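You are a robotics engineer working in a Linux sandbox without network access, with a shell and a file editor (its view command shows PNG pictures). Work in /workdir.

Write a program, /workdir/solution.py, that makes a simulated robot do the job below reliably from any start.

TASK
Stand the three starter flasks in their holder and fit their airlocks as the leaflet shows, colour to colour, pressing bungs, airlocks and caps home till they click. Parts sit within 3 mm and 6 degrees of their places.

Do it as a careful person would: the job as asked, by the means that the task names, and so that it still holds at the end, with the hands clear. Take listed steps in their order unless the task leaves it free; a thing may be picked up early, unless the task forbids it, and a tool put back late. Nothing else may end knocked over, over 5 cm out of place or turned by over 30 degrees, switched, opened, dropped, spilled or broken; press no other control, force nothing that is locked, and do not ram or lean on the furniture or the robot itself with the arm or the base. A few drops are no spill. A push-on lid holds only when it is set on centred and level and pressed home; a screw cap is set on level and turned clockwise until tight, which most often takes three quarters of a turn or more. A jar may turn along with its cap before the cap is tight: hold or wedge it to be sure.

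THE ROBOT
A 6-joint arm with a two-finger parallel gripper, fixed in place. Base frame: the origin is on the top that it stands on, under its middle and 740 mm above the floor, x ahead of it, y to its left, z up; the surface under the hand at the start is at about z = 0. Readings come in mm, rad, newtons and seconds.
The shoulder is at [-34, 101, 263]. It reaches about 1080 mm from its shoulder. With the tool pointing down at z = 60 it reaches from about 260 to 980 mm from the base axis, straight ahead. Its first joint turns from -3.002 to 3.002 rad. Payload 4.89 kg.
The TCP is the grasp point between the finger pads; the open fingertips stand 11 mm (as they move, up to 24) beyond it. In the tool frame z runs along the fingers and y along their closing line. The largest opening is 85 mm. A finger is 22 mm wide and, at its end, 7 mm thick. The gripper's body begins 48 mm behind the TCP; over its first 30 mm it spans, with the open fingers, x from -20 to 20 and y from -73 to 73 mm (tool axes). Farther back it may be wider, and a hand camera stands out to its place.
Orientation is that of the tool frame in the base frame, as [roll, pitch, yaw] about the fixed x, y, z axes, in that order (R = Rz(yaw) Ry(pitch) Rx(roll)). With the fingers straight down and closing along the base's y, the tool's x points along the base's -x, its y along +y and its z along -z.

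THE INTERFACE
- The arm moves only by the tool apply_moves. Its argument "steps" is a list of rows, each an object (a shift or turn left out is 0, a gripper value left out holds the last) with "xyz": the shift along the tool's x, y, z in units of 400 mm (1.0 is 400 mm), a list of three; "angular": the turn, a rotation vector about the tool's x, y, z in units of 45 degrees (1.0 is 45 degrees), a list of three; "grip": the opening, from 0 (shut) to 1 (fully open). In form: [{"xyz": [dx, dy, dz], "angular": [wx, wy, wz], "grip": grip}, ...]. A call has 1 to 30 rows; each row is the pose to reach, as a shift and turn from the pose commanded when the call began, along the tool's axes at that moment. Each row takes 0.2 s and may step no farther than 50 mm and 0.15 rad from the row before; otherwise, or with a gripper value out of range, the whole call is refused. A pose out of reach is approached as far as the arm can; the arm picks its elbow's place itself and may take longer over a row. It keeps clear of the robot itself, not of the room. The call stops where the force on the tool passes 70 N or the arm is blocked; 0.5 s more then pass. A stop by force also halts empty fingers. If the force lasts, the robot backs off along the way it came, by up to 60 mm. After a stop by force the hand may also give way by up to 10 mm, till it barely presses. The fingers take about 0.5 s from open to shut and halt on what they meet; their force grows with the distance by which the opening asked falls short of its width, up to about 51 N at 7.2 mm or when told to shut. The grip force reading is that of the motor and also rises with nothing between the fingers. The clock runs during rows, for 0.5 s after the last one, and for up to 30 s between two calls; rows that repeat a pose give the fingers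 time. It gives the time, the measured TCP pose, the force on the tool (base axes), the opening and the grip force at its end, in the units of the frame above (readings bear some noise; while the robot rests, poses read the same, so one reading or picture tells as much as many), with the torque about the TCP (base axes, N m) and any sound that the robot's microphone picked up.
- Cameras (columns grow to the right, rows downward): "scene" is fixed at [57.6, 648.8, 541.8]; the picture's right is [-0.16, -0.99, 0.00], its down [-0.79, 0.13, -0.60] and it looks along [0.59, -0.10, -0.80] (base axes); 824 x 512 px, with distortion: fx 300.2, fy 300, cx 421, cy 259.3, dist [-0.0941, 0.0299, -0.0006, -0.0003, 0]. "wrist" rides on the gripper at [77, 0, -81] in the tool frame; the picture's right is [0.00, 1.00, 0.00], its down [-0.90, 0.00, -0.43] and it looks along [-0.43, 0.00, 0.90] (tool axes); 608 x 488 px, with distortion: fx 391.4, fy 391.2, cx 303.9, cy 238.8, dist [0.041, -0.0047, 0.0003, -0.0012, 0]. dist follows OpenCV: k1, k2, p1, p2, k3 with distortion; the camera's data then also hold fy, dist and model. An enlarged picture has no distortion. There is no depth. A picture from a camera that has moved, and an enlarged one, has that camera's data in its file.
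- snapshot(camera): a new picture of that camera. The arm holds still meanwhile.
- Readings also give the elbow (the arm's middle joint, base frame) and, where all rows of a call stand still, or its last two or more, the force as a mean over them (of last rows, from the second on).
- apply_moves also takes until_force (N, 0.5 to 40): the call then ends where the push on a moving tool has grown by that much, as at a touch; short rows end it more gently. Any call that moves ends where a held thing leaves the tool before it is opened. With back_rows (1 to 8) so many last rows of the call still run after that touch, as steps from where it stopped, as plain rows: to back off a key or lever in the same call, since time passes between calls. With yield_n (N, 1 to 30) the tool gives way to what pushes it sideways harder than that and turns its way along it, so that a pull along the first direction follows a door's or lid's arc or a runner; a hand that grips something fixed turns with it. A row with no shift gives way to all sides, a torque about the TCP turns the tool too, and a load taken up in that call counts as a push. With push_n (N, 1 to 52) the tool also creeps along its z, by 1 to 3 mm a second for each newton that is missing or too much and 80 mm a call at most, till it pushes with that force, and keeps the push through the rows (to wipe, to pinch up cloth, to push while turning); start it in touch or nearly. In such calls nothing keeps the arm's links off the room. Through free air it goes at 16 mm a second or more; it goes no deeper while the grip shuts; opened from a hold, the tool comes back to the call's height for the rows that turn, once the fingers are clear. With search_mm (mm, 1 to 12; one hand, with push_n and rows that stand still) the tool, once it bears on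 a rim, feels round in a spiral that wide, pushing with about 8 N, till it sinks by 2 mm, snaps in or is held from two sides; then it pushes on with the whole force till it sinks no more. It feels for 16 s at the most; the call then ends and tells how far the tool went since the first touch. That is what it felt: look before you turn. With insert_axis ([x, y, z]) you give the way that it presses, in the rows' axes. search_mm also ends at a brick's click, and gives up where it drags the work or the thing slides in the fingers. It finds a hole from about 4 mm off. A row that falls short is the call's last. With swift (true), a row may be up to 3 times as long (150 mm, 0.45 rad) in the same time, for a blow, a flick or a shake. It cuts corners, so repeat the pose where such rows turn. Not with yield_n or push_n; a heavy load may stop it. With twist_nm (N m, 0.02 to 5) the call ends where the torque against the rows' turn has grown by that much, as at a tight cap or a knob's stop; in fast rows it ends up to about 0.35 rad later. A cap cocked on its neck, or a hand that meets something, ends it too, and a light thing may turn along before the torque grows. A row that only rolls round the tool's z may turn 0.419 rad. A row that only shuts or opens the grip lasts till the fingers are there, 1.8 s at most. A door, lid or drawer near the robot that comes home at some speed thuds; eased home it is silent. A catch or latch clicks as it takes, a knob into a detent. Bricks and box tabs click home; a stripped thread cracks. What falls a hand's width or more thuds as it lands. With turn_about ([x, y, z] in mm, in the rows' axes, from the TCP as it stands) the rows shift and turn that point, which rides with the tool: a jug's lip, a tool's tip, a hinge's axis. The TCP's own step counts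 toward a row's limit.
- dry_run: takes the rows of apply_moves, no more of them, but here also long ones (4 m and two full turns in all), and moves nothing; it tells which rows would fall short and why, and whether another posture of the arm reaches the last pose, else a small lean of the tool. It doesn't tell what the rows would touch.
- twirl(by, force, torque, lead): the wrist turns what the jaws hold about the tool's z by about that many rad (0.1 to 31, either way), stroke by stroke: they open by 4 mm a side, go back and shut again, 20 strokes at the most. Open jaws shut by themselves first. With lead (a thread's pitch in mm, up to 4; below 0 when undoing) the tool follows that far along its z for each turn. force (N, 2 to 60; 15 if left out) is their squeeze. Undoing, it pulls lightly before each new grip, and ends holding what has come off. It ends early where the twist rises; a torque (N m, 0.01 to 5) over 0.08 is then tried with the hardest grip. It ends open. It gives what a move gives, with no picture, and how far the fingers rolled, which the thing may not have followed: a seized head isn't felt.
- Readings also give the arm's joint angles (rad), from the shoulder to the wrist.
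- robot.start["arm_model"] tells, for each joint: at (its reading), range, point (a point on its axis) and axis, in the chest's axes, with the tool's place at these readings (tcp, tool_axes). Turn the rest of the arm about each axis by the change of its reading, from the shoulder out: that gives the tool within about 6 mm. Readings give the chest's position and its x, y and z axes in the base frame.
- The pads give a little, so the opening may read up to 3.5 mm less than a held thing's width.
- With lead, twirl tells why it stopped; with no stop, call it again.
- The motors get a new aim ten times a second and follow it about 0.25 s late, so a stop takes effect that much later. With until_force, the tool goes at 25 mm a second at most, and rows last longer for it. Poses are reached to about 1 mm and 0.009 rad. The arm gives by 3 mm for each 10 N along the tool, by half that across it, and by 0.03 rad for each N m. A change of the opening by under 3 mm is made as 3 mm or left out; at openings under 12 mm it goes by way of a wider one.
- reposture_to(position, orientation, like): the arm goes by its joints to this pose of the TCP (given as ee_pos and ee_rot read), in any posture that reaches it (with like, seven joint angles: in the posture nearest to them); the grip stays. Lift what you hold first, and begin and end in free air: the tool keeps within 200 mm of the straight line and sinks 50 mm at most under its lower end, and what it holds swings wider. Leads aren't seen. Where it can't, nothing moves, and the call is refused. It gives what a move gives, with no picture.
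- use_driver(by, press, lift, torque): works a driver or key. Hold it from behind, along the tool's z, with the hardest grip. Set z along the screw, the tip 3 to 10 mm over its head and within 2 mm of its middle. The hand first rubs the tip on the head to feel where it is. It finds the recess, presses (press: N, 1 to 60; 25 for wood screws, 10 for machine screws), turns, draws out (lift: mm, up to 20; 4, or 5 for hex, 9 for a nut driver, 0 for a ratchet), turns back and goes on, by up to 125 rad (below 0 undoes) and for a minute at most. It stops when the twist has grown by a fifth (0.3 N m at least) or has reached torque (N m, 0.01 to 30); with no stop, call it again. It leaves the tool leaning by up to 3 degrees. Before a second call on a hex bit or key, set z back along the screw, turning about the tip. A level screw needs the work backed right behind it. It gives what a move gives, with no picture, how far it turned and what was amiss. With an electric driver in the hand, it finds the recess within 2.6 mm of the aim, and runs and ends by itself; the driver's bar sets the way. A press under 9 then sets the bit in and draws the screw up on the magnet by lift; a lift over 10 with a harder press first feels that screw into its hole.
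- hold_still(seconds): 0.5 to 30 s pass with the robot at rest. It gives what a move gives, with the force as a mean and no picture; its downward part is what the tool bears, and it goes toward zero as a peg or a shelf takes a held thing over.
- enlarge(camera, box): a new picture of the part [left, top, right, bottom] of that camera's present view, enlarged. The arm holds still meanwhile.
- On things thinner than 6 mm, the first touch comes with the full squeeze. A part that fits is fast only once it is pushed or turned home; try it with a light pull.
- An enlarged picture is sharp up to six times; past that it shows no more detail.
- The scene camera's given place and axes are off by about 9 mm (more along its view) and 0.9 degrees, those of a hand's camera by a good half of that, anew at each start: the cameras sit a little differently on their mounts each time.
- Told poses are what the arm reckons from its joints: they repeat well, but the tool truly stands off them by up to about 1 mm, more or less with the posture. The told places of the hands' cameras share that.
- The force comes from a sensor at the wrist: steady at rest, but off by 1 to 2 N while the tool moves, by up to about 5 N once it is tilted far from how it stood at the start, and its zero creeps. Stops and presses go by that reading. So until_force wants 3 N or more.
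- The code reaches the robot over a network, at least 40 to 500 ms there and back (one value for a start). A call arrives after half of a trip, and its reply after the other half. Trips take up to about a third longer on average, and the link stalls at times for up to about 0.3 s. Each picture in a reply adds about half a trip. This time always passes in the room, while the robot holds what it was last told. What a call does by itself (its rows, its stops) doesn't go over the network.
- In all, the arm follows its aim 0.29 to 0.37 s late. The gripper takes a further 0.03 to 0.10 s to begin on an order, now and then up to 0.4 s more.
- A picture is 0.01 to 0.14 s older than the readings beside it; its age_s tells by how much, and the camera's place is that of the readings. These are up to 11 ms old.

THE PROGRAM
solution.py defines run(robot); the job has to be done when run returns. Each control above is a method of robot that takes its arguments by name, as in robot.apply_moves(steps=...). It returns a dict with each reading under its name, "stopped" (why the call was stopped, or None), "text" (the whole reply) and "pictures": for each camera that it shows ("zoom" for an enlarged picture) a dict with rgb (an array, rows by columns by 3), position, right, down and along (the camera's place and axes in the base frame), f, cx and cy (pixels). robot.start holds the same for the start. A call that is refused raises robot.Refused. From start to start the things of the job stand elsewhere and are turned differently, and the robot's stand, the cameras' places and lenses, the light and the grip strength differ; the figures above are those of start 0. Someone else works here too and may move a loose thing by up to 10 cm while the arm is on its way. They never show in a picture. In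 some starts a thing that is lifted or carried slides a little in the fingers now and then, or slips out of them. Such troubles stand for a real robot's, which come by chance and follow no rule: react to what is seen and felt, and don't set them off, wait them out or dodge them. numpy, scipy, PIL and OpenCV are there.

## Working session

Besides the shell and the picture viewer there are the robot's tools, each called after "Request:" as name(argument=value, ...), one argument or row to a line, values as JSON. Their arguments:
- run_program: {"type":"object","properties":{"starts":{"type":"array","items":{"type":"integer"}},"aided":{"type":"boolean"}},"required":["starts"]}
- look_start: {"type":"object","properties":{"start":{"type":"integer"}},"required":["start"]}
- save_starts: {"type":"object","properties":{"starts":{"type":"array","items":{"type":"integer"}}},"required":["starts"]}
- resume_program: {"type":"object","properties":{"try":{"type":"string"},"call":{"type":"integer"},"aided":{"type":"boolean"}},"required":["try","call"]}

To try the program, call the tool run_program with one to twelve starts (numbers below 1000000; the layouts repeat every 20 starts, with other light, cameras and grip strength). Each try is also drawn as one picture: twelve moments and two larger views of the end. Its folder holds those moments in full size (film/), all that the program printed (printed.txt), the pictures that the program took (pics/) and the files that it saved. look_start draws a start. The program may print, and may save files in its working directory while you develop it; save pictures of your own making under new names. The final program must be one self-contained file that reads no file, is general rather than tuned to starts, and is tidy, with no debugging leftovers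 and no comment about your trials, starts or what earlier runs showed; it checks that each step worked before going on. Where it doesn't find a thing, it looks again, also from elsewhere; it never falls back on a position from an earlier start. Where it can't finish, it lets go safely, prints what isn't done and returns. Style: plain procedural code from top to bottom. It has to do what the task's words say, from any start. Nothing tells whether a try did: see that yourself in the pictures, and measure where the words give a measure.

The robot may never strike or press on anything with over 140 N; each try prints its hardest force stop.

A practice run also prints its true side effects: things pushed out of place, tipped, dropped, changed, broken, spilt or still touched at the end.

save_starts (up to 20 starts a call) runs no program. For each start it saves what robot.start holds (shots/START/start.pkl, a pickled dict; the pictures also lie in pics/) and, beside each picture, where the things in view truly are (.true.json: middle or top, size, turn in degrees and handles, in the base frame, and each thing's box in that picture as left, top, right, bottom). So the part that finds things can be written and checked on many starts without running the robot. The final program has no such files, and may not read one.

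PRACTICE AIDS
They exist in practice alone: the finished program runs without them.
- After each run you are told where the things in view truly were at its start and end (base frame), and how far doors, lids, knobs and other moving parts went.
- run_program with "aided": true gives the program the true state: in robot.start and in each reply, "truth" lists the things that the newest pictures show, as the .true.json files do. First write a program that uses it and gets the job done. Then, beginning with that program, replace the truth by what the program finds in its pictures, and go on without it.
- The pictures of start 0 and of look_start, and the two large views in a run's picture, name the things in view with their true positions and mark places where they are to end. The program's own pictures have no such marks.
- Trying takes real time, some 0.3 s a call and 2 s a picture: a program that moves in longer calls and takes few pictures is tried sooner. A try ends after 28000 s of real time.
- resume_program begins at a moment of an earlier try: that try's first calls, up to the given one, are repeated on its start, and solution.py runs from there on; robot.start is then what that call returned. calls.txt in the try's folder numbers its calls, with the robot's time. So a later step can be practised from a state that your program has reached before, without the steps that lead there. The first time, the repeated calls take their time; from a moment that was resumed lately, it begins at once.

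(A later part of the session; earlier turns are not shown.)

```bash
cd /workdir; cat dev/p5_job.py
```

```text
# ---------------------------------------------------------------- looking about

# Places on the bench, in the holder's axes, whose views together cover it.
BENCH_VIEWS = ((-240, -130), (30, -140), (300, -130), (300, 210), (30, 130), (-240, 210))
SEEN = 0.3  # the least likeness of a part that is where it is thought to be


def view(target, distance, earlier=(), along=None):
    """A list with a picture of a place, taken from another side than the earlier ones; empty if there is no way."""
    sides = [unit(camera(pic)[0] - target) for pic in earlier]
    for nearness in (1, 0.8):
        try:
            travel(*viewpoint(target, nearness * distance, sides, along))
        except Trouble:
            continue
        return [take_picture()]
    return []


def view_bench(earlier=()):
    places = [to_world(S.holder, (x, y, 0)) for x, y in BENCH_VIEWS]
    pics = []
    while places:
        nearest = int(np.argmin([np.linalg.norm(place - S.p) for place in places]))
        pics += view(places.pop(nearest), 480, earlier)
    return pics


def locate_holder():
    """Find the holder from afar, with either camera and from ever higher up, and then from close by."""
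    for attempt in range(6):
        name = ("scene", "wrist")[attempt % 2]
        slide(np.r_[S.p[:2], max(S.p[2], 360 + 20 * attempt)], step=ROW_MM)
        far = classify(prepare(S.robot.snapshot(camera=name)["pictures"][name], name == "wrist"), S.cast)
        fit, S.holder = find_holder([far])
        if fit > 0.1:
            adjust([far], [on_table(S.holder)], (4, 3, 2))
            close = view(S.holder["o"], 480)
            fit, S.holder = find_holder(close or [far], cell=5.0)
            if fit > 0.25:
                adjust(close or [far], [on_table(S.holder, 20)], (14, 8, 4) if close else (4, 3, 2))
                return close
    raise Trouble("the holder was not found")


def survey():
    """Find the holder, the parts and the fixtures, and how the camera sits on the hand."""
    close = locate_holder()
    S.doubt = 15.0
    wide = view_bench()
    for _ in range(2):
        close += view(S.holder["o"], 340, close)
    pics = wide + close
    if len(pics) < 2:
        raise Trouble("the arm could not look over the bench")
    table = top_view(pics, [chroma(pic) for pic in pics], to_world(S.holder, grid_of((-380, -300), (400, 180), 0, 10.0)))
    S.cast = np.median(table.reshape(-1, 2), 0) - TABLE_CHROMA
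    for pic in pics:
        classify(pic, S.cast)
    adjust(pics, [on_table(S.holder)], (14, 10, 6, 3, 2), calibrate=True)
    S.mount_slack = 2.0
    find_fixtures(pics)
    S.parts = [dict(new_thing(kind, colour, S.holder["o"], np.eye(3)), state="lost", failures=0)
               for kind in ("flask", "bung", "cap", "airlock", "bell") for colour in COLOURS]
    found = [part for part in S.parts if find_part(pics, part)]
    adjust(pics, [on_table(S.holder)] + [at_rest(part) for part in found], (4, 3, 2), calibrate=True)
    if len(found) < len(S.parts):
        pics += view_bench(wide)
        for part in S.parts:
            if part["state"] == "lost":
                find_part(pics, part)
    S.keep_out, S.doubt = BENCH_GEAR, 0.0


def look_along(part):
    """See which way round a bell or a cap lies, from one of its ends."""
    if part["kind"] in ("bell", "cap") and abs(axis_of(part)[2]) < 0.5:
        for pic in view(middle_of(part), 280, along=axis_of(part)):
            adjust([pic], [at_rest(part)], (10, 5, 3, 2))
            tell_ends(pic, part)


def search(part, fallen=True):
    """Look for a part round the place where it was, on its seat if it was over that, and then all over the bench."""
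    last, part["state"] = middle_of(part), "lost"
    pics = []
    for distance in (400, 340, 440):
        pics += view(last * (1, 1, 0), distance, pics)
        if len(pics) > 1 and find_part(pics, part, last, fallen):
            break
    else:
        over_seat = np.linalg.norm(to_local(seat_of(part), last)[:2]) < 50
        if not (over_seat and find_on_seat(part) or find_part(view_bench(pics) + pics, part, None, True)):
            raise Trouble("it was not found")
    look_along(part)


def shows_bell(pics, seat):
    """Whether the bright top of a bell shows inside an airlock."""
    light = [[sample(pic["light"], project(pic, to_world(seat, circle(r, length_of(seat), 24)))[None]) for pic in pics]
             for r in (5, 15)]
    return np.median(light[0]) > 1.15 * np.median(light[1])


def find_on_seat(part):
    """See whether a part has dropped onto its own seat."""
    if part["kind"] == "flask" or part_named(STEPS[STEPS.index(part["kind"]) - 1], part["colour"])["state"] != "fitted":
        return False
    seat = seat_of(part)
    pics = view(on_axis(seat, length_of(seat)), 240)
    if part["kind"] == "bell":
        part.update(seat, state="fitted" if pics and shows_bell(pics, seat) else "lost")
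    elif pics:
        pics += view(middle_of(seat), 240, pics)
        part.update(seat, o=on_axis(seat, ENTRY[part["kind"]] / 2), state="seated")
        adjust(pics, [freedom([part], part["o"], seat["R"], (1, 1, 6), (0.05, 0.05, 0))], (16, 8, 4, 2))
        if weigh(*likeness(pics, part)) < SEEN:
            part["state"] = "lost"
    return part["state"] != "lost"


def look_again(part, sightings=1):
    """See in a new picture whether a loose part is still where it was seen, and else find it anew.

    The more often it was seen there, the less likeness it takes to believe that."""
    pics, before = [take_picture()], dict(part)

    def has_stayed():
        return all(np.linalg.norm(on_axis(part, h) - on_axis(before, h)) < 5 for h in (0, length_of(part)))

    adjust(pics, [at_rest(part)], (12, 6, 3, 2))
    if weigh(*likeness(pics, part)) < SEEN - 0.12 * sightings * has_stayed():
        part.update(before)
        fallen = part["kind"] != "airlock" and not is_upright(part)
        if fallen or not find_part(pics, part, middle_of(part)):
            search(part, fallen)
            return False
    tell_ends(pics[0], part)
    return has_stayed()


def measure_column(pics, colour, lean=0.003):
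    parts = column(colour)
    adjust(pics, [freedom(parts, parts[0]["o"], np.eye(3), (0.7, 0.7, 0.2), (lean, lean, 0))], (8, 4, 2, 2))


def look_at_load(part, goal):
    """Measure in one picture how the held part sits in the fingers and where the things stand that it goes into.

    That it has slid down or swung between the fingers is believed only where this fits the picture clearly better."""
    pics, start, grip = [take_picture()], dict(part), on_axis(part, S.grasp["height"])
    swung = 0.95 if S.grasp["tries"] > 1 else 0.77
    fits = []
    for drop, swing, belief in ((0, 0, 1), (5, 0, 0.92), (10, 0, 0.92), (2, 0.14, swung), (2, -0.14, swung)):
        pivot, twist, shift = grip - drop * UP, turn(swing * S.R[:, 1]), 3 if drop else 1.5
        part.update(o=pivot + twist @ (start["o"] - grip), R=twist @ start["R"])
        group = freedom([part], pivot, S.R, (shift, 0.5, shift), (0.005, 0.06 if swing else 0.005, 0.005))
        fits.append((belief * (adjust(pics, [group], (12, 6, 3, 2))[0] + 20), dict(part)))
    part.update(max(fits, key=lambda fit: fit[0])[1])
    S.grasp.update(o=(part["o"] - S.p) @ S.R, R=S.R.T @ part["R"])
    if goal["state"] == "fitted" and part["kind"] != "flask":
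        measure_column(pics, part["colour"])


# ---------------------------------------------------------------- handling

GIVE = np.array([0.2, 0.2, 0.4])  # mm for each N, along the tool's axes
ENTRY = {"flask": 16.0, "bung": 20.0, "airlock": 28.0, "bell": 60.0, "cap": 9.0}  # how far a part goes into or over its seat
PLAY = {"bung": 2.0, "airlock": 1.1, "cap": 0.9}  # how far off its seat a part still finds its way
PRESS = 62.0  # the hardest push for a click


def fills_hand(grasp):
    return max(grasp["width"] - 12, 4) < S.width < grasp["width"] + 5


def check_hold():
    if not fills_hand(S.grasp):
        raise Trouble("it slipped from the fingers")


def back_off():
    """Leave the close quarters that the hand has gone into."""
    way, S.way_out = S.way_out, None
    if way is not None:
        slide(S.aim_p + way, step=17)


def pick_up(part, goals):
    """Take a part in a grasp that suits one of the goals; gives that goal."""
    for sightings in range(1, 7):
        plan = plan_move(part, goals)
        if plan is None:
            raise Trouble("there is no room to take it")
        grasp, pick, goal = plan
        p, R = hand_pose(part, grasp, pick["spin"])
        S.opening = pick["opening"]
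        travel(p + pick["away"], R)
        if look_again(part, sightings):
            break
    else:
        raise Trouble("it is not where it was seen")
    p, R = hand_pose(part, grasp, pick["spin"])
    steer(p + 0.5 * pick["away"], R, step=18)
    S.way_out = pick["away"]
    if not steer(p, R, until_force=8):
        raise Trouble("the fingers met something")
    set_opening(0)
    if not fills_hand(grasp):
        set_opening(pick["opening"])
        raise Trouble("the fingers did not take it")
    S.grasp = dict(grasp, o=grasp["o"] + (p - S.p) @ S.R * (1, 0, 1), tries=0, origin=dict(part))
    S.held, S.way_out, part["state"] = part, HOVER * pick["out"], "held"
    back_off()
    check_hold()
    return goal


def bring(pose, *heights, **options):
    """Take the held part straight to one height over a pose after the other, with the least turn of the hand."""
    R = align(axis_of(S.held), axis_of(pose)) @ S.R
    out = axis_of(pose) if pose["state"] == "fitted" else UP
    poses = [(S.aim_p, S.aim_R)]
    for height in heights:
        p = pose["o"] + height * out - R @ S.grasp["o"]
        poses += straight(*poses[-1], p + S.aim_p - S.p, R @ S.R.T @ S.aim_R, 20)
    return send(poses[1:], **options)


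def carry(part, goal):
    """Bring the held part over its goal, true to it by sight; gives the pose at which to let go, and the way off."""
    S.grasp["tries"] += 1
    for _ in range(4):
        pose = release_pose(S.grasp, seat_of(part) if goal["state"] == "fitted" else goal)
        place = plan_reach(part, pose, S.grasp)
        if place is None:
            raise Trouble("there is no room to put it down")
        p, R = hand_pose(pose, S.grasp, place["spin"])
        travel(p + HOVER * place["out"], R)
        check_hold()
        before = part["o"]
        look_at_load(part, goal)
        if np.linalg.norm(part["o"] - before) < 5:
            break
    S.way_out = HOVER * place["out"]
    return release_pose(S.grasp, seat_of(part) if goal["state"] == "fitted" else goal), place


def height_over(pose):
    return (S.held["o"] - pose["o"]) @ axis_of(pose)


def press(axis, rest):
    """Press along an axis, harder step by step and with no force across it, till it clicks."""
    for force in np.linspace(0, PRESS, 9)[1:]:
        if S.clicked or not slide(S.aim_p + S.R @ (GIVE * ((S.force - rest - force * axis) @ S.R))):
            break


def feel_in(part, seat):
    """Lower the held part into its seat. Where it meets the rim, try the likeliest spot that is left."""
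    entry, play = ENTRY[part["kind"]], PLAY[part["kind"]]
    grid = grid_of((-8, -4), (8.1, 4.1), 0, 1 / 3).reshape(-1, 3)
    chances = np.exp(-np.linalg.norm(grid / (1.5, 0.8, 1), axis=1))  # the fingers hold it truest along their closing line
    nearby = np.exp(-(np.linalg.norm(grid[:, None] - grid, axis=-1) / play) ** 4)
    spots = seat["o"] + grid[:, :2] @ [np.cross(S.R[:, 1], axis_of(seat)), S.R[:, 1]]
    for _ in range(12):
        spot = dict(seat, o=spots[np.argmax(nearby @ chances)])
        bring(spot, height_over(seat) + 1.5, height_over(seat) + 1, -6, until_force=5)
        check_hold()
        if S.clicked or height_over(seat) < entry - 4:
            return
        if height_over(seat) > entry + 6:
            break
        chances *= 1 - 0.9 * nearby[np.linalg.norm(spots - part["o"], axis=1).argmin()]
    raise Trouble("it did not go in")


def settle(seat):
    """A flask has sixteen flats and sinks deepest at one turn for each: set it down at several turns to find that.

    Where it has to lean, its foot is swung to the pocket's wall on the low side as it goes down."""
    axis, pivot, p, R = axis_of(seat), S.held["o"], S.aim_p, S.aim_R
    swing = turn(0.35 * np.cross(axis, UP))

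    def height_at(spin, deepest):
        twist = turn(spin * axis)
        turned, lifted = pivot + twist @ (p - pivot), S.aim_p + (p - S.aim_p) @ axis * axis
        send([(lifted, S.aim_R)] * 2 + straight(lifted, S.aim_R, turned, twist @ R, 20)
             + [(turned - depth * axis, twist @ R) for depth in (0, 7, 12)]
             + [(turned - depth * axis, swing @ twist @ R) for depth in (13, 15, 18, deepest, deepest)])
        check_hold()
        return height_over(seat)

    spins, heights = np.array([-3, -1, 1, 3]) * np.pi / 64, []
    for spin in spins:
        heights.append(height_at(spin, 19))
        if axis[2] > 0.999 and len(heights) > 1 and max(heights[-2:]) < min(heights[-2:] + [1]) + 0.4:
            return  # twice it came down equally far: it stands on the pocket's floor
    if height_at(np.angle(-np.array(heights) @ np.exp(16j * spins)) / 16, 21) > min(heights) + 0.5:
        height_at(spins[np.argmin(heights)], 21)


def let_go(place):
    """Open the fingers and draw back."""
    S.held["state"] = "loose"
    S.held = S.grasp = None
    set_opening(place["opening"])
    S.way_out = place["away"]
    back_off()


def check_column(part):
    """See that a part stands where it belongs, on a flask that stands in its pocket."""
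    kind, part["state"] = part["kind"], "fitted"
    pics, expected = [take_picture()], middle_of(part)
    measure_column(pics, part["colour"], {"flask": 0.008, "bung": 0.02}.get(kind, 0.003))
    if kind == "flask" and np.linalg.norm(middle_of(part) - expected) > min(3 + part["failures"], 6):
        part["state"] = "loose"
        raise Trouble("it does not stand well in its pocket")
    if not (shows_bell(pics, part) if kind == "bell" else colour_shown(pics[0], part) > 0.2):
        part["state"] = "loose"
        raise Trouble("it is not to be seen in its place")


def fit(part):
    """Take a part to its seat, press it home and check it."""
    kind = part["kind"]
    if S.held is None:
        pick_up(part, [seat_of(part)])
    seat, place = carry(part, seat_of(part))
    bring(seat_of(part), ENTRY[kind] + 5)
    rest, S.clicked = S.force, False
    if kind == "bell":
        for pose, heights in ((seat_of(part), (ENTRY[kind] + 4, 40)), (seat, [1]), (seat, [0])):
            if not bring(pose, *heights, until_force=4):
                break
    elif kind == "flask":
        if not bring(seat, ENTRY[kind] + 4, ENTRY[kind] - 5, until_force=8):
            raise Trouble("it did not go in")
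        bring(seat, ENTRY[kind])
        settle(seat)
    else:
        feel_in(part, seat)
        press(axis_of(seat), rest)
    if kind != "bell":
        slide(S.p)  # ease off without dragging it aside
    check_hold()
    if kind == "bell" and height_over(seat) > 4:
        raise Trouble("it did not go in")
    let_go(place)
    part.update(seat_of(part), state="seated")
    if kind in ("flask", "bell") or S.clicked:
        check_column(part)


def press_down(part):
    """Press a part that rests on its seat home with the fingertips."""
    seat = seat_of(part)
    pushes = grasps_for(part, [(HOLDS[part["kind"]][0][0], length_of(part), 0, (0, 12, 24, 36, 48), 0)])
    ways = [(push, way) for push in pushes if (way := plan_reach(part, seat, push))]
    if not ways:
        raise Trouble("there is no room to press it")
    push, way = min(ways, key=lambda pair: pair[0]["cost"] + pair[1]["cost"])
    p, R = hand_pose(seat, push, way["spin"])
    S.opening = 25.0
    travel(p + HOVER * axis_of(seat), R)
    rest, S.clicked, S.way_out = S.force, False, way["away"]
    steer(p - 5 * axis_of(seat), R, until_force=5)
    press(axis_of(seat), rest)
    slide(S.p + 6 * axis_of(seat))
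    back_off()
    if not S.clicked:
        raise Trouble("it did not click")
    part.update(seat)
    check_column(part)


def move_aside(part):
    """Put a part down on a free spot of the table, or else back where it was taken from."""
    spots = free_spots(part)
    if S.held is None:
        spots = [pick_up(part, spots)]
    spot, place = carry(part, next((spot for spot in spots if plan_reach(part, spot, S.grasp)), S.grasp["origin"]))
    bring(spot, 12)
    bring(spot, -6, until_force=4)
    check_hold()
    let_go(place)
    part.update(spot, failures=part["failures"])
    look_again(part)
    look_along(part)


def make_room(part):
    """Move a part aside if that is easy, and else the nearest loose one that can be taken."""
    part["failures"] += 1
    gaps = [(distance_to(part, to_world(other, skin(other))).min(), other) for other in S.parts
            if other["state"] == "loose" and other is not part]
    neighbours = [(other, np.inf) for gap, other in sorted(gaps, key=lambda pair: pair[0]) if gap < 70]
    for other, most in [(part, 140)] + neighbours + [(part, np.inf)]:
        if plan_move(other, free_spots(other), most) is not None:
            return move_aside(other)
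    raise Trouble("there is no room to take it")


def recover(part):
    """After a step has failed, get the hand clear; a part that it doesn't hold has to be looked for anew."""
    if S.held is not None and not fills_hand(S.grasp):
        part, S.held, S.grasp = S.held, None, None
        S.way_out = 40 * UP
    back_off()
    if S.held is None and part["state"] not in ("seated", "fitted"):
        part["state"] = "lost"


# ---------------------------------------------------------------- the job

TRIES = 10
FAULTS = (Trouble, ValueError, cv2.error)  # a measurement can also fail for want of anything to measure


def begin(robot):
    S.robot, S.held, S.grasp, S.way_out, S.clicked, S.opening = robot, None, None, None, False, 85.0
    S.fixtures, S.parts, S.faces = [], [], {}
    S.keep_out, S.doubt = BENCH_GEAR + UNSEEN, 35.0  # the doubt about where the wall is
    S.mount, S.mount_slack, S.cast = np.zeros(6), 7.0, np.zeros(2)
    S.random = np.random.default_rng(0)
    note(robot.start)
    S.aim_p, S.aim_R = S.p, S.R
    wrist = robot.start["pictures"]["wrist"]
    S.camera_place = (np.array(wrist["position"]) - S.p) @ S.R
    S.camera_axes = turn(turn_vector(np.array([wrist["right"], wrist["down"], wrist["along"]]) @ S.R))


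def given_up(part):
    """Whether this part, or one that goes under it, has failed too often."""
    return any(other["colour"] == part["colour"] and other["state"] != "fitted" and other["failures"] >= TRIES
               and STEPS.index(other["kind"]) <= STEPS.index(part["kind"]) for other in S.parts)


def next_part():
    """The part to fit next: of the first step that isn't done, the one whose seat is farthest off."""
    for kind in STEPS:
        waiting = [part for part in S.parts if part["kind"] == kind and part["state"] != "fitted" and not given_up(part)]
        if waiting:
            return max(waiting, key=lambda part: (part["state"] in ("held", "seated"), np.linalg.norm(seat_of(part)["o"][:2])))
    return None


def work():
    """Fit one part after the other, and deal with whatever comes between."""
    for _ in range(100):
        part = next_part()
        if part is None and S.held is None or S.held is not None and S.held["failures"] > TRIES + 2:
            return
        lost = [other for other in S.parts if other["state"] == "lost" and not given_up(other)]
        blocking = [other for other in S.parts if other["state"] == "loose" and other["failures"] < TRIES
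                    and is_in_the_way(other)]
        if S.held is not None:
            again = S.held is part and not blocking and S.grasp["tries"] < 3 and S.grasp["firm"]
            part, action = S.held, fit if again else move_aside
        elif lost:
            part, action = lost[0], search
        elif part["state"] == "seated":
            action = press_down
        elif blocking:
            part, action = blocking[0], make_room
        else:
            plan = plan_move(part, [seat_of(part)], np.inf if part["failures"] else 200)
            action = make_room if plan is None or part["failures"] % 5 == 4 else fit
        try:
            action(part)
        except FAULTS as trouble:
            print(f"{name_of(part)}: {trouble}")
            part["failures"] += 1
            recover(part)


def finish():
    """Set down whatever is still held, take the hand clear and look the work over."""
    if S.held is not None:
        slide(S.aim_p - (S.held["o"][2] + 40) * UP, until_force=4)
        let_go({"opening": 70, "away": -STAND_OFF * S.R[:, 2]})
    pics = view(on_axis(S.holder, 150), 430)
    if not pics:
        slide(S.aim_p + 100 * UP)
    for colour in COLOURS:
        if pics and column(colour):
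            measure_column(pics, colour)
            top = max(column(colour), key=lambda part: part["o"][2])
            if colour_shown(pics[0], top) < 0.2:
                top["state"] = "lost"


def run(robot):
    begin(robot)
    try:
        survey()
        work()
    except FAULTS as trouble:
        print(f"Stopped: {trouble}.")
    if S.parts:
        finish()
    left = [f"{colour} {kind}" for kind in STEPS for colour in COLOURS
            if not S.parts or part_named(kind, colour)["state"] != "fitted"]
    print("Not done: " + ", ".join(left) if left else "All three flasks stand in the holder with their airlocks fitted.")
```

```bash
cd /workdir; cat tmp/t26.py; cat tmp/lib.py; cat tmp/ed.py; cat dev/dev.py
```

```text
# planning-only walk through the job from a run's first checkpoint
exec(open('/workdir/tmp/lib.py').read())
import glob
def fake(part,goals,tag):
    plan=plan_move(part,goals)
    if plan is None: raise Trouble('no plan')
    g,pick,goal=plan; pose=release_pose(g,goal); place=plan_reach(part,pose,g)
    p,R=hand_pose(part,g,pick['spin']); S.opening=S.width=pick['opening']
    r1=find_route(joints_for(S.aim_p,S.aim_R),joints_for(p+pick['away'],R))
    S.held,S.grasp,part['state']=part,dict(g,origin=dict(part)),'held'; S.opening=0; S.width=g['width']
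    p2,R2=hand_pose(pose,g,place['spin'])
    r2=find_route(joints_for(p+HOVER*pick['out'],R),joints_for(p2+HOVER*place['out'],R2))
    S.held=S.grasp=None; S.aim_p,S.aim_R=p2+place['away'],R2; S.p,S.R=S.aim_p,S.aim_R
    part.update(goal)
    tot=g['cost']+pick['cost']+place['cost']
    out.append(f"{tag}{part['colour'][0]}{part['kind'][:2]} {tot:.0f}"+(f"({g['lowest']},{np.degrees(np.arctan2(-g['R'][0,2],-g['R'][2,2])):.0f}:{g['cost']:.0f}+{pick['cost']:.0f}+{place['cost']:.0f})" if tot>50 else '')+(' NOROUTE1' if r1 is None else '')+(' NOROUTE2' if r2 is None else ''))
def fit(part): fake(part,[seat_of(part)],'')
def move_aside(part): fake(part,free_spots(part),'ASIDE ')
def search(part,*a): part['failures']=99; raise Trouble('lost')
for run in sys.argv[1:]:
    fs=sorted(glob.glob(f'runs/{run}/log/c*.pkl'))
    if not fs: continue
    S.faces={}; vars(S).update(pickle.load(open(fs[0],'rb'))); S.keep_out=BENCH_GEAR; S.doubt=0
    for p in S.parts: p['failures']=0
    out=[]; t=time.time(); work(); print(run,f'{time.time()-t:.0f}s',', '.join(out))
import sys,time,pickle,os
os.chdir('/workdir')
for f in ('p1_geometry','p2_motion','p3_vision','p4_plan','p5_job'): exec(compile(open(f'dev/{f}.py').read(),f'dev/{f}.py','exec'))
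np.set_printoptions(precision=2,suppress=True,linewidth=200)
def reset():
    S.camera_place=np.array([76.9,-.05,-80.2]); S.camera_axes=np.array([[0,1,0],[-.9027,0,-.4303],[-.4303,0,.9027]])
    S.doubt=0; S.held=S.grasp=None; S.clicked=False; S.opening=85.
    S.fixtures, S.parts, S.faces, S.keep_out = [], [], {}, BENCH_GEAR + UNSEEN
    S.mount, S.mount_slack, S.cast = np.zeros(6), 7.0, np.zeros(2)
    S.random = np.random.default_rng(0)
PAL=np.array([(0,0,255),(0,255,255),(255,80,0),(255,255,255),(0,120,0),(200,0,200),(0,255,0)],np.uint8)
def overlay(pic,things=None,k=1):
    numbers,faces,looks=draw(pic,known_things() if things is None else things)
    L=cv2.resize(looks[numbers].astype(np.uint8),None,fx=k,fy=k,interpolation=0)
    im=cv2.resize(np.clip(pic['rgb'][:,:,::-1],0,255).astype(np.uint8),None,fx=k,fy=k,interpolation=cv2.INTER_CUBIC)
    e=(cv2.morphologyEx(L,cv2.MORPH_GRADIENT,np.ones((2,2)))>0)
    im[e]=(0,255,0)
    return im
def maps_im(pic):
    return np.clip(pic['maps'][...,:4]@PAL[:4].astype(np.float32)+0.25*pic['rgb'][:,:,::-1],0,255).astype(np.uint8)
def mont(ims,n,path='tmp/a.png',size=None):
    ims=[cv2.resize(i,size) if size else i for i in ims]
    while len(ims)%n: ims.append(np.zeros_like(ims[0]))
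    cv2.imwrite(path,np.vstack([np.hstack(ims[i:i+n]) for i in range(0,len(ims),n)]))
S.doubt=0
NAMES={'flask':'taped flask','bung':'bung','airlock':'banded airlock','bell':'bell','cap':'dust cap'}
def true_of(part,T):
    c=[t for t in T if NAMES[part['kind']] in t['name'] and (part['kind']=='bell' or part['colour'] in t['name'])]
    return min(c,key=lambda t:np.linalg.norm(t['centre']-middle_of(part))) if c else None
def from_truth(T):
    out={}
    for t in T:
        for k,n in NAMES.items():
            if n in t['name'] and (k!='bell' or 'white' in t['name']):
                c=t['name'].split()[0]; c='red' if c=='white' else c
                if k=='airlock':
                    if t['tilt']!=90 or t['centre'][2]!=17: continue
                    a=level(np.radians(t['yaw']-90))
                else:
                    if t['tilt']>0: continue
                    a=UP
                p=new_thing(k,c,np.array(t['centre'])-a*OUTLINE[k][0][-1]/2,align(UP,a)); p['flat']=True
                out[(t['name'],tuple(t['centre']))]=p
    return list(out.values())
def load_run(run):
    reset(); L=pickle.load(open(f'runs/{run}/log.pkl','rb')); pics=[]; T=[]
    for tag,raw,S.p,S.R,S.width,tr in L:
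        pics.append(prepare(raw,tag!='scene')); T+=tr or []
    fit,S.holder=find_holder(pics[:1]); pics=pics[2:]
    grid=to_world(S.holder,grid_of((-380,-300),(400,180),0,10.))
    S.cast=np.median(top_view(pics,[chroma(p) for p in pics],grid).reshape(-1,2),0)-TABLE_CHROMA
    for p in pics: classify(p,S.cast)
    o=S.holder['o']
    fit,S.holder=find_holder(pics,o[:2]-260,o[:2]+260,4.)
    adjust(pics,[on_table(S.holder)],(14,10,6,3,2),True); S.mount_slack=2
    return pics,T
def load_pic(run,call):
    raw,st,T=pickle.load(open(f'runs/{run}/log/p{call:04d}.pkl','rb'))
    S.faces={}; vars(S).update(st)
    return classify(prepare(raw,True),S.cast),T
def crop(im,pic,P,half,k):
    c=(project(pic,P)*k).astype(int); h=int(half*k)
    im=cv2.copyMakeBorder(im,h,h,h,h,cv2.BORDER_CONSTANT)
    c=np.clip(c,0,np.array(im.shape[1::-1])-2*h)
    return im[c[1]:c[1]+2*h,c[0]:c[0]+2*h]
def rgb_im(pic,k=1): return cv2.resize(np.clip(pic['rgb'][:,:,::-1],0,255).astype(np.uint8),None,fx=k,fy=k,interpolation=cv2.INTER_CUBIC)
def fine_overlay(pic,things,k=4,reach=None):
    im=rgb_im(pic,k)
    for thing,look,outline,pts in outlines(pic,things):
        cv2.polylines(im,[np.round(((outline+0.5)*k-0.5)*16).astype(np.int32)],True,(0,255,0) if look<BARE else (0,140,0),1,cv2.LINE_AA,4)
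    if reach:
        pts,n,off=find_edges(pic,draw(pic,known_things()),things,reach)
        for p in project(pic,pts)+n*off[:,None]: cv2.circle(im,tuple(np.round(((p+0.5)*k-0.5)*16).astype(int).tolist()),24,(255,0,255),-1,cv2.LINE_AA,4)
    return im
def load_zoom(run,call):
    raw,st,T=pickle.load(open(f'runs/{run}/log/z{call:04d}.pkl','rb'))
    S.faces={}; vars(S).update(st)
    return raw,T
class Ed:
    def __init__(s,f): s.f='/workdir/dev/'+f+'.py'; s.s=open(s.f).read()
    def rep(s,a,b):
        assert s.s.count(a)==1,(s.s.count(a),a)
        s.s=s.s.replace(a,b); open(s.f,'w').write(s.s)
    def between(s,a,b,new):
        i=s.s.index(a); j=s.s.index(b,i) if b else len(s.s)
        s.s=s.s[:i]+new+s.s[j:]; open(s.f,'w').write(s.s)


# ================================================================ development hooks (not part of the final program)
import pickle, time, os, copy
np.set_printoptions(precision=1, suppress=True, linewidth=200)
D = types.SimpleNamespace(calls=0, truth=[], n=0, verbose=VERBOSE)
NAMES = {'flask': 'taped flask', 'bung': 'bung', 'airlock': 'banded airlock', 'bell': 'white airlock bell', 'cap': 'dust cap'}

class Proxy:
    def __init__(self, robot): self.r = robot; self.start = robot.start; self.Refused = robot.Refused
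    def __getattr__(self, name):
        def call(**kw):
            D.calls += 1
            reply = getattr(self.r, name)(**kw)
            if reply.get('truth') and name == 'snapshot': D.truth = reply['truth']
            if name == 'snapshot': D.raw = reply['pictures'].get('wrist')
            if 'leant' in reply.get('text', ''): say(0, '  LEANT', D.calls, [l for l in reply['text'].split('\n') if 'leant' in l])
            return reply
        return call

def state():
    return copy.deepcopy({k: v for k, v in vars(S).items() if k not in ('robot', 'reply', 'faces')})

def true_of(part):
    c = [t for t in D.truth if NAMES[part['kind']] in t['name'] and (part['kind'] == 'bell' or part['colour'] in t['name'])]
    return min(c, key=lambda t: np.linalg.norm(t['centre'] - middle_of(part))) if c else None

def err(part):
    t = true_of(part)
    a = axis_of(part)
    return f"[{name_of(part)} est {middle_of(part)} tilt {np.degrees(np.arccos(np.clip(a[2], -1, 1))):.1f}" + (f" err {middle_of(part) - t['centre']} true tilt {t['tilt']} z {t['foot_top_z']}]" if t else "]")

def wrap(name, before=None, after=None):
    old = globals()[name]
    def new(*a, **k):
        if before: before(*a, **k)
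        out = old(*a, **k)
        if after: after(out, *a, **k)
        return out
    globals()[name] = new

def say(level, *a):
    text = ' '.join(str(x) for x in a)
    if level <= D.verbose: print(text)
    with open('full.txt', 'a') as f: f.write(text + '\n')

def on_picture(pic):
    D.n += 1
    os.makedirs('log', exist_ok=True)
    pickle.dump((D.raw, state(), D.truth), open(f'log/p{D.calls:04d}.pkl', 'wb'))

def checkpoint(tag):
    def f(part, *a):
        os.makedirs('log', exist_ok=True)
        pickle.dump(state(), open(f'log/c{D.calls:04d}.pkl', 'wb'))
        say(1, f"== {tag} {name_of(part)} {part['colour']} call {D.calls} t {S.reply['time']} cpu {time.process_time():.0f}")
    return f

def on_send(ok, poses, **k):
    extra = f" h {S.held['o']}" if S.held is not None else ''
    say(3, f"    {D.calls} t{S.reply['time']} n{len(poses)} {k or ''} p {S.p} off {S.p - S.aim_p} F {S.force} T {np.array(S.reply['torque']).round(2).tolist()} w {S.width}{extra} {S.reply.get('heard') or ''} {(S.reply['stopped'] or '')[:60]}")

def on_plan(plan, part, goals, *a):
    if plan is None: say(2, '  plan: none for', name_of(part)); return
    g, pick, goal = plan
    say(2, f"  plan {name_of(part)}: lean {np.degrees(np.arctan2(-g['R'][0, 2], -g['R'][2, 2])):.0f} lowest {g['lowest']} cost {g['cost']:.0f}+{pick['cost']:.0f} open {pick['opening']} away {pick['away']}")

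wrap('take_picture', after=on_picture)
wrap('fit', before=checkpoint('fit'), after=lambda out, part: say(1, '  done', 'clicked' if S.clicked else 'NO CLICK', err(part)))
wrap('move_aside', before=checkpoint('aside'), after=lambda out, part: say(1, '  done', err(part)))
wrap('send', after=on_send)
wrap('plan_move', after=on_plan)
wrap('look_again', after=lambda out, part, *a: say(2, f'  look {D.calls}: moved {0 if out else 99}', err(part)))
wrap('look_at_load', before=lambda part, goal: setattr(D, 'g', dict(S.grasp)),
     after=lambda out, part, goal: say(2, f'  load {D.calls}: shift', on_axis(S.grasp, S.grasp['height']) - on_axis(D.g, D.g['height']), 'turn', np.degrees(turn_vector(S.grasp['R'] @ D.g['R'].T)), err(part), *[err(c) for c in column(part['colour'])[-1:]]))
wrap('survey', after=lambda out: say(1, 'survey', S.holder['o'], S.mount[:3], np.degrees(S.mount[3:]), [f['kind'] for f in S.fixtures], 'lost', [name_of(p) for p in S.parts if p['state'] == 'lost']))
wrap('search', before=lambda part, *a: say(1, '  SEARCH', name_of(part), D.calls))

wrap('recover', before=lambda part: say(1, '  RECOVER', name_of(part), D.calls, S.p, S.width))
wrap('press_down', before=checkpoint('press'))
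_run = run
def run(robot):
    robot = Proxy(robot)
    if RESUME:
        D.calls = int(RESUME[-8:-4])
        S.robot, S.faces = robot, {}
        st = pickle.load(open(RESUME, 'rb'))
        vars(S).update(st[1] if isinstance(st, tuple) else st)
        p, R = S.p, S.R
        S.reply = dict(robot.start)
        (experiment if "experiment" in globals() else lambda: (work(), finish()))()
    else:
        _run(robot)

def on_finish(out):
    for t in D.truth:
        if 'flask' in t['name']:
            c = t['name'].split()[0]
            say(0, 'END', c, 'tilt', t['tilt'], t['foot_top_z'], 'centre in holder', to_local(S.holder, np.array(t['centre'])) - (pocket_x(c), 0, 0), 'est', to_local(S.holder, middle_of(part_named('flask', c))) - (pocket_x(c), 0, 0))
    say(0, 'cpu', round(time.process_time()))
wrap('finish', after=on_finish)

def on_settle(out, seat):
    say(1, '  settled', D.calls, 'height', round(height_over(seat), 2))
wrap('settle', after=on_settle)
```

```bash
cd /workdir; cat dev/p3_vision.py | sed -n 1,300p
```

```text
# ---------------------------------------------------------------- pictures

# How a face looks. The first four are told by their colour; "glass" may look like anything.
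LOOKS = ("red", "yellow", "blue", "grey", "bare", "glass", "hidden")
GREY, BARE, GLASS, HIDDEN = range(3, 7)
TABLE_CHROMA = np.array([0.27, 0.30])


def prepare(raw, on_hand):
    """A picture without distortion, with its camera's data."""
    lens = np.array([[raw["f"], 0, raw["cx"]], [0, raw.get("fy", raw["f"]), raw["cy"]], [0, 0, 1]], float)
    size = raw["rgb"].shape[1::-1]
    u, v = cv2.initUndistortRectifyMap(lens, np.array(raw.get("dist", [0] * 5), float), None, lens, size, cv2.CV_32F)
    left, _, right = np.linalg.svd(np.array([raw["right"], raw["down"], raw["along"]], float))
    axes, place = left @ right, np.array(raw["position"], float)
    tool = axes.T @ S.camera_axes
    return {"rgb": cv2.remap(raw["rgb"].astype(np.float32), u, v, cv2.INTER_CUBIC, None, cv2.BORDER_REPLICATE),
            "outside": (u < 1) | (v < 1) | (u > size[0] - 2) | (v > size[1] - 2),
            "f": lens.diagonal()[:2], "centre": lens[:2, 2], "place": place, "axes": axes,
            "hand": (place - tool @ S.camera_place, tool, S.width) if on_hand else None}


def chroma(pic):
    rgb = np.log(np.maximum(cv2.GaussianBlur(pic["rgb"], (0, 0), 0.7), 0) + 4)
    return rgb[..., :2] - rgb[..., 1:]


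def classify(pic, cast):
    """Add, for each look, a map from 0 to 1 of where the picture shows it."""
    u, v = np.moveaxis(chroma(pic) - cast, -1, 0)
    light = cv2.GaussianBlur(pic["rgb"].max(-1), (0, 0), 0.7)
    lit = (light - 28) / 16
    margins = [np.minimum.reduce([(u - v - 0.3) / 0.2, (u - 0.35) / 0.2, lit]),
               np.minimum.reduce([(v - u - 0.3) / 0.2, (0.33 + 0.06 * v - u) / 0.08, lit]),
               np.minimum.reduce([(-u - v - 0.33) / 0.14, lit]),
               np.minimum.reduce([(0.35 - u - v) / 0.14, (0.11 + u + v) / 0.1, (0.2 - abs(u - v)) / 0.1, (light - 55) / 25])]
    pic["maps"] = np.stack([np.clip(m + 0.5, 0, 1) for m in margins], -1).astype(np.float32)
    pic["light"] = light
    return pic


def take_picture():
    """A new picture from the hand; its camera's pose also tells the tool's pose more finely than the readings."""
    pic = prepare(S.robot.snapshot(camera="wrist")["pictures"]["wrist"], True)
    set_pose(*pic["hand"][:2])
    return classify(pic, S.cast)


def camera(pic):
    """The place of a picture's camera, and its right, down and along as rows."""
    if pic["hand"] is None:
        return pic["place"], pic["axes"]
    return pic["place"] + S.mount[:3] @ pic["axes"], turn(S.mount[3:]).T @ pic["axes"]


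def pixels(pic, seen):
    """Where points that are given in the camera's axes show in the picture."""
    return pic["centre"] + pic["f"] * seen[..., :2] / np.maximum(seen[..., 2:], 8)


def project(pic, points):
    place, axes = camera(pic)
    return pixels(pic, (points - place) @ axes.T)


def at_height(pic, pixel, z):
    """The point at height z that shows at a pixel."""
    place, axes = camera(pic)
    ray = np.r_[(pixel - pic["centre"]) / pic["f"], 1] @ axes
    return place + ray * (z - place[2]) / min(ray[2], -1e-3)


def sample(image, points, outside=0):
    points = points.astype(np.float32)
    return cv2.remap(image, points[..., 0], points[..., 1], cv2.INTER_LINEAR, None, cv2.BORDER_CONSTANT, outside)


def corners(low, high):
    return np.array([(x, y, z) for x in (low[0], high[0]) for y in (low[1], high[1]) for z in (low[2], high[2])], float)


def faces_of(thing):
    """The convex pieces of a thing as (points in its own axes, look)."""
    key = thing["kind"], thing["colour"]
    if key not in S.faces:
        if thing["kind"] == "holder":
            faces = [(circle(29.4, POCKET_FLOOR + 0.2, 48) + (pocket_x(c), 0, 0), c) for c in COLOURS]
            faces += [(corners((-36, -67, HOLDER_TOP), (36, -49, HOLDER_TOP)) + (pocket_x(c), 0, 0), c) for c in COLOURS]
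            faces += [(corners((164, -17, 0), (188, 17, 8)) * (side, 1, 1), "glass") for side in (-1, 1)]
        elif thing["kind"] == "stand":
            faces = [(corners(STAND_SIZE * (-0.5, -0.5, 0), STAND_SIZE * (0.5, 0.5, 1)), "bare")]
        elif thing["kind"] == "leaflet":
            sheet = corners((-LEAFLET_WIDTH / 2, 0, 0), (LEAFLET_WIDTH / 2, 0, LEAFLET_LENGTH))
            faces = [(sheet @ turn([-LEAFLET_LEAN, 0, 0]).T, "grey")]
        else:
            faces = [(np.vstack([circle(r0, h0, 40), circle(r1, h1, 40)]), thing["colour"] if look == "colour" else look)
                     for h0, r0, h1, r1, look in CONES[thing["kind"]]]
        S.faces[key] = [(points, LOOKS.index(look)) for points, look in faces]
    return S.faces[key]


def fill(image, outline, value):
    cv2.fillConvexPoly(image, np.round(np.clip(outline, -2e4, 2e4) * 16).astype(np.int32), value, cv2.LINE_8, 4)


def hull_order(points):
    return cv2.convexHull(points.astype(np.float32), returnPoints=False)[:, 0]


def hand_mask(pic):
    """Where a picture shows nothing, or the robot's own fingers."""
    mask = pic["outside"].astype(np.uint8)
    if pic["hand"] is not None:
        p, R, width = pic["hand"]
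        y, z, slack = width / 2, fingertip(width), S.mount_slack
        pad = np.vstack([corners((-11 - slack, y - slack, z - 39), (11 + slack, y + 7 + slack, z + slack / 2)),
                         corners((-8 - slack, y, z - 39), (8 + slack, y + 14 + slack, z - 10))])
        link = np.vstack([corners((-12 - slack, y + 4, z - 42), (12 + slack, y + 15 + slack, z - 34)),
                          corners((-15 - slack, y + 10, z - 58), (15 + slack, y + 30 + slack, z - 46)),
                          corners((-19 - slack, y / 2 + 4, -56), (19 + slack, y / 2 + 20, -50))])
        for piece in (pad, link):
            for side in (-1, 1):
                outline = project(pic, p + (piece * (1, side, 1)) @ R.T)
                fill(mask, outline[hull_order(outline)], 1)
    return mask > 0


def outlines(pic, things):
    """The things' faces in a picture, farthest first, as (thing, look, outline in pixels, outline in space)."""
    place, axes = camera(pic)
    size = np.array(pic["outside"].shape[::-1])
    found = []
    for thing in things:
        squash = min(S.width / 39, 1) if thing is S.held and thing["kind"] == "bung" else 1
        for points, look in faces_of(thing):
            points = to_world(thing, points * (1, squash, 1))
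            seen = (points - place) @ axes.T
            flat = pixels(pic, seen)
            if seen[:, 2].max() > 20 and np.all(flat.max(0) > 0) and np.all(flat.min(0) < size):
                order = hull_order(flat)
                depth = np.linalg.norm(points.mean(0) - place) + 1e4 * (thing["kind"] not in CONES)
                found.append((depth, thing, look, flat[order], points[order]))
    return [face[1:] for face in sorted(found, key=lambda face: -face[0])]


def draw(pic, things):
    """The picture as it is expected: the number of the face at each pixel, the faces, and each number's look."""
    faces = outlines(pic, things)
    numbers = np.zeros(pic["outside"].shape, np.uint8)
    for number, (_, _, outline, _) in enumerate(faces, 1):
        fill(numbers, outline, number)
    numbers[hand_mask(pic)] = len(faces) + 1
    return numbers, faces, np.array([BARE] + [face[1] for face in faces] + [HIDDEN])


# ---------------------------------------------------------------- measuring by edges

def find_edges(pic, drawing, things, reach):
    """Points on the things' expected edges, the edges' normals, and how far out along these they really show."""
    numbers, faces, looks = drawing
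    ours = np.array([False] + [any(face[0] is thing for thing in things) for face in faces] + [False])

    def number_at(points):
        return cv2.remap(numbers, points[None].astype(np.float32), None, cv2.INTER_NEAREST, None,
                         cv2.BORDER_CONSTANT, len(faces) + 1)[0]

    found = []
    for number in np.flatnonzero(ours):
        _, look, outline, points = faces[number - 1]
        sides = np.roll(outline, -1, 0) - outline
        ends = np.cumsum(np.linalg.norm(sides, axis=1))
        if ends[-1] < 8:
            continue
        steps = np.arange(0.5, ends[-1], max(2.5, ends[-1] / 150))
        side = np.searchsorted(ends, steps)
        share = (ends[side] - steps) / np.linalg.norm(sides[side], axis=1)
        points = share[:, None] * points[side] + (1 - share[:, None]) * np.roll(points, -1, 0)[side]
        flat, normal = project(pic, points), unit(sides[side] @ [[0, -1], [1, 0]])
        beyond = number_at(flat + 2.2 * normal)
        keep = number_at(flat - 0.8 * normal) == number
        keep &= (looks[beyond] != look) | ((look == GREY) & ~ours[beyond])
        keep &= (look < BARE) | (ours[beyond] & (looks[beyond] < BARE))
        for distance in (2.2, 3 + reach, -3 - reach):
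            keep &= looks[number_at(flat + distance * normal)] != HIDDEN
        found.append((points[keep], normal[keep], np.full(keep.sum(), look), looks[beyond][keep]))
    if sum(len(face[0]) for face in found) < 6:
        return np.zeros((0, 3)), np.zeros((0, 2)), np.zeros(0)
    points, normal, inner, outer = (np.concatenate(column) for column in zip(*found))

    sign = (inner[:, None] == np.arange(4)).astype(float) - (outer[:, None] == np.arange(4))
    return locate_edges(pic, pic["maps"], sign, (inner == GREY) & (outer >= GREY), points, normal, reach)


def finger_edges(pic, reach):
    """The same for the far sides and the ends of the finger pads."""
    p, R, width = pic["hand"]
    y, z = width / 2, fingertip(width)
    points, normals = [], []
    for side in (-1, 1):
        middle = project(pic, p + R @ (0, side * y, z - 15))
        for a, b in (((-11, side * y, z - 30), (-11, side * y, z - 7)), ((-5, side * y, z), (5, side * y, z))):
            points.append(p + np.linspace(a, b, 10) @ R.T)
            first, last = project(pic, points[-1][[0, -1]])
            normal = unit((last - first) @ [[0, -1], [1, 0]])
            normals += [normal * np.sign(normal @ (first - middle))] * 10
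    dark = np.clip(3 - 4 * pic["light"] / np.median(pic["light"]), 0, 1)
    return locate_edges(pic, dark, np.ones((40, 1)), np.zeros(40, bool), np.vstack(points), np.array(normals), reach)


def locate_edges(pic, maps, sign, pale, points, normal, reach):
    """Search along each normal for the step down in a signed sum of maps; at pale points any contrast counts too."""
    flat = project(pic, points)
    along = np.arange(-reach - 3, reach + 3.1, 0.5)

    def steps_in(image):
        profile = sample(image, flat[:, None] + along[:, None] * normal[:, None])
        total = np.cumsum(profile.reshape(len(flat), len(along), -1), 1)
        return (2 * total[:, 6:-6] - total[:, :-12] - total[:, 12:]) / 6

    step = np.sum(steps_in(maps) * sign[:, None], -1)
    contrast = np.linalg.norm(steps_in(pic["rgb"]), axis=-1) / (sample(pic["light"], flat[None]).T + 20)
    step[pale] = 0.2 * step[pale] + 0.9 * (contrast / (contrast + 0.12))[pale]
    best = np.argmax(step * (1 - 0.3 * (along[6:-6] / reach) ** 2), 1)
    offset = along[6:-6][best] + 0.25

    # The edge lies where the colour is half way between those on its two sides.
    rgb = sample(pic["rgb"], flat[:, None] + (offset[:, None] + np.arange(-3, 3.1, 0.5))[..., None] * normal[:, None])
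    inside, outside = rgb[:, :3].mean(1, keepdims=True), rgb[:, -3:].mean(1, keepdims=True)
    mix = np.sum((rgb - outside) * (inside - outside), -1) / (np.sum((inside - outside) ** 2, -1) + 1)
    fine = 0.5 * np.clip(mix[:, 2:-2], -0.2, 1.2).sum(1) - 2.25
    keep = step[np.arange(len(best)), best] > 0.35
    return points[keep], normal[keep], (offset + np.clip(fine, -1.5, 1.5))[keep]


def freedom(things, pivot, frame, shifts, turns):
    """Things that move as one: by about these shifts along a frame's axes, and these turns about them at a pivot."""
    return {"things": things, "pivot": np.array(pivot, float), "frame": frame,
            "spread": np.r_[np.broadcast_to(shifts, 3), np.broadcast_to(turns, 3)] + 1e-6}


def adjust(pics, groups, reaches=(10, 5, 3, 2), calibrate=False):
    """Move the groups, and the camera on its mount if asked, till their edges fit; gives each one's fitting points."""
    spread = np.concatenate([group["spread"] for group in groups] + [calibrate * np.repeat([5, 0.012], 3) + 1e-6])
    moved = np.r_[np.zeros(6 * len(groups)), calibrate * S.mount]
    others = [thing for thing in known_things() if not any(thing is t for g in groups for t in g["things"])]
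    fitting = np.zeros(len(groups), int)
    for reach in reaches:
        rows, offsets, weights, owners = [], [], [], []
        for pic in pics:
            place, axes = camera(pic)
            drawing = draw(pic, others + [thing for group in groups for thing in group["things"]])
            edges = [find_edges(pic, drawing, group["things"], reach) for group in groups]
            for i, (points, normal, offset) in enumerate(edges + ([finger_edges(pic, 2 * reach)] if calibrate else [])):
                seen = (points - place) @ axes.T
                normal = normal * pic["f"] / seen[:, 2:]
                slope = np.c_[normal, -np.sum(normal * seen[:, :2], 1) / seen[:, 2]]
                row = np.zeros((len(points), len(spread)))
                if i < len(groups):
                    lever, frame = points - groups[i]["pivot"], groups[i]["frame"]
                    row[:, 6 * i:6 * i + 6] = np.c_[slope @ axes @ frame, np.cross(lever, slope @ axes) @ frame]
                row[:, -6:] = -np.c_[slope, np.cross(seen, slope)]
                rows.append(row * spread)
                offsets.append(offset)
                weights.append(np.full(len(points), 4 / (1 + len(points) / 40)))
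                owners.append(np.full(len(points), i))
        rows, offsets, weights, owners = (np.concatenate(column) for column in (rows, offsets, weights, owners))
        misfit = 0 * offsets
        for tolerance in np.geomspace(reach, max(0.7, reach / 5), 6):
            weighted = rows.T * weights / (1 + (misfit / tolerance) ** 2) ** 2
            step = np.linalg.solve(weighted @ rows + np.eye(len(spread)), weighted @ offsets - moved / spread)
            misfit = offsets - rows @ step
        step *= spread
        moved += step
        for i, group in enumerate(groups):
            shift, twist = group["frame"] @ step[6 * i:6 * i + 3], turn(group["frame"] @ step[6 * i + 3:6 * i + 6])
            for thing in group["things"]:
                thing["o"] = group["pivot"] + shift + twist @ (thing["o"] - group["pivot"])
                thing["R"] = twist @ thing["R"]
            group["pivot"] = group["pivot"] + shift
            fitting[i] = np.sum(abs(misfit[owners == i]) < 1.2)
        if calibrate:
            S.mount = moved[-6:].copy()
    return fitting


# ---------------------------------------------------------------- finding things

def top_view(pics, images, grid):
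    """The mean of the pictures' images at the points of a grid in space; 0 where none of them sees."""
    total, count = 0, 0
    for pic, image in zip(pics, images):
        flat = project(pic, grid)
        seen = 1 - sample(hand_mask(pic).astype(np.float32), flat, 1)[..., None]
        total, count = total + seen * sample(image, flat).reshape(*grid.shape[:2], -1), count + seen
    return (total / np.maximum(count, 1)).astype(np.float32)


def best_match(view, grid, pattern, radius, yaws):
```

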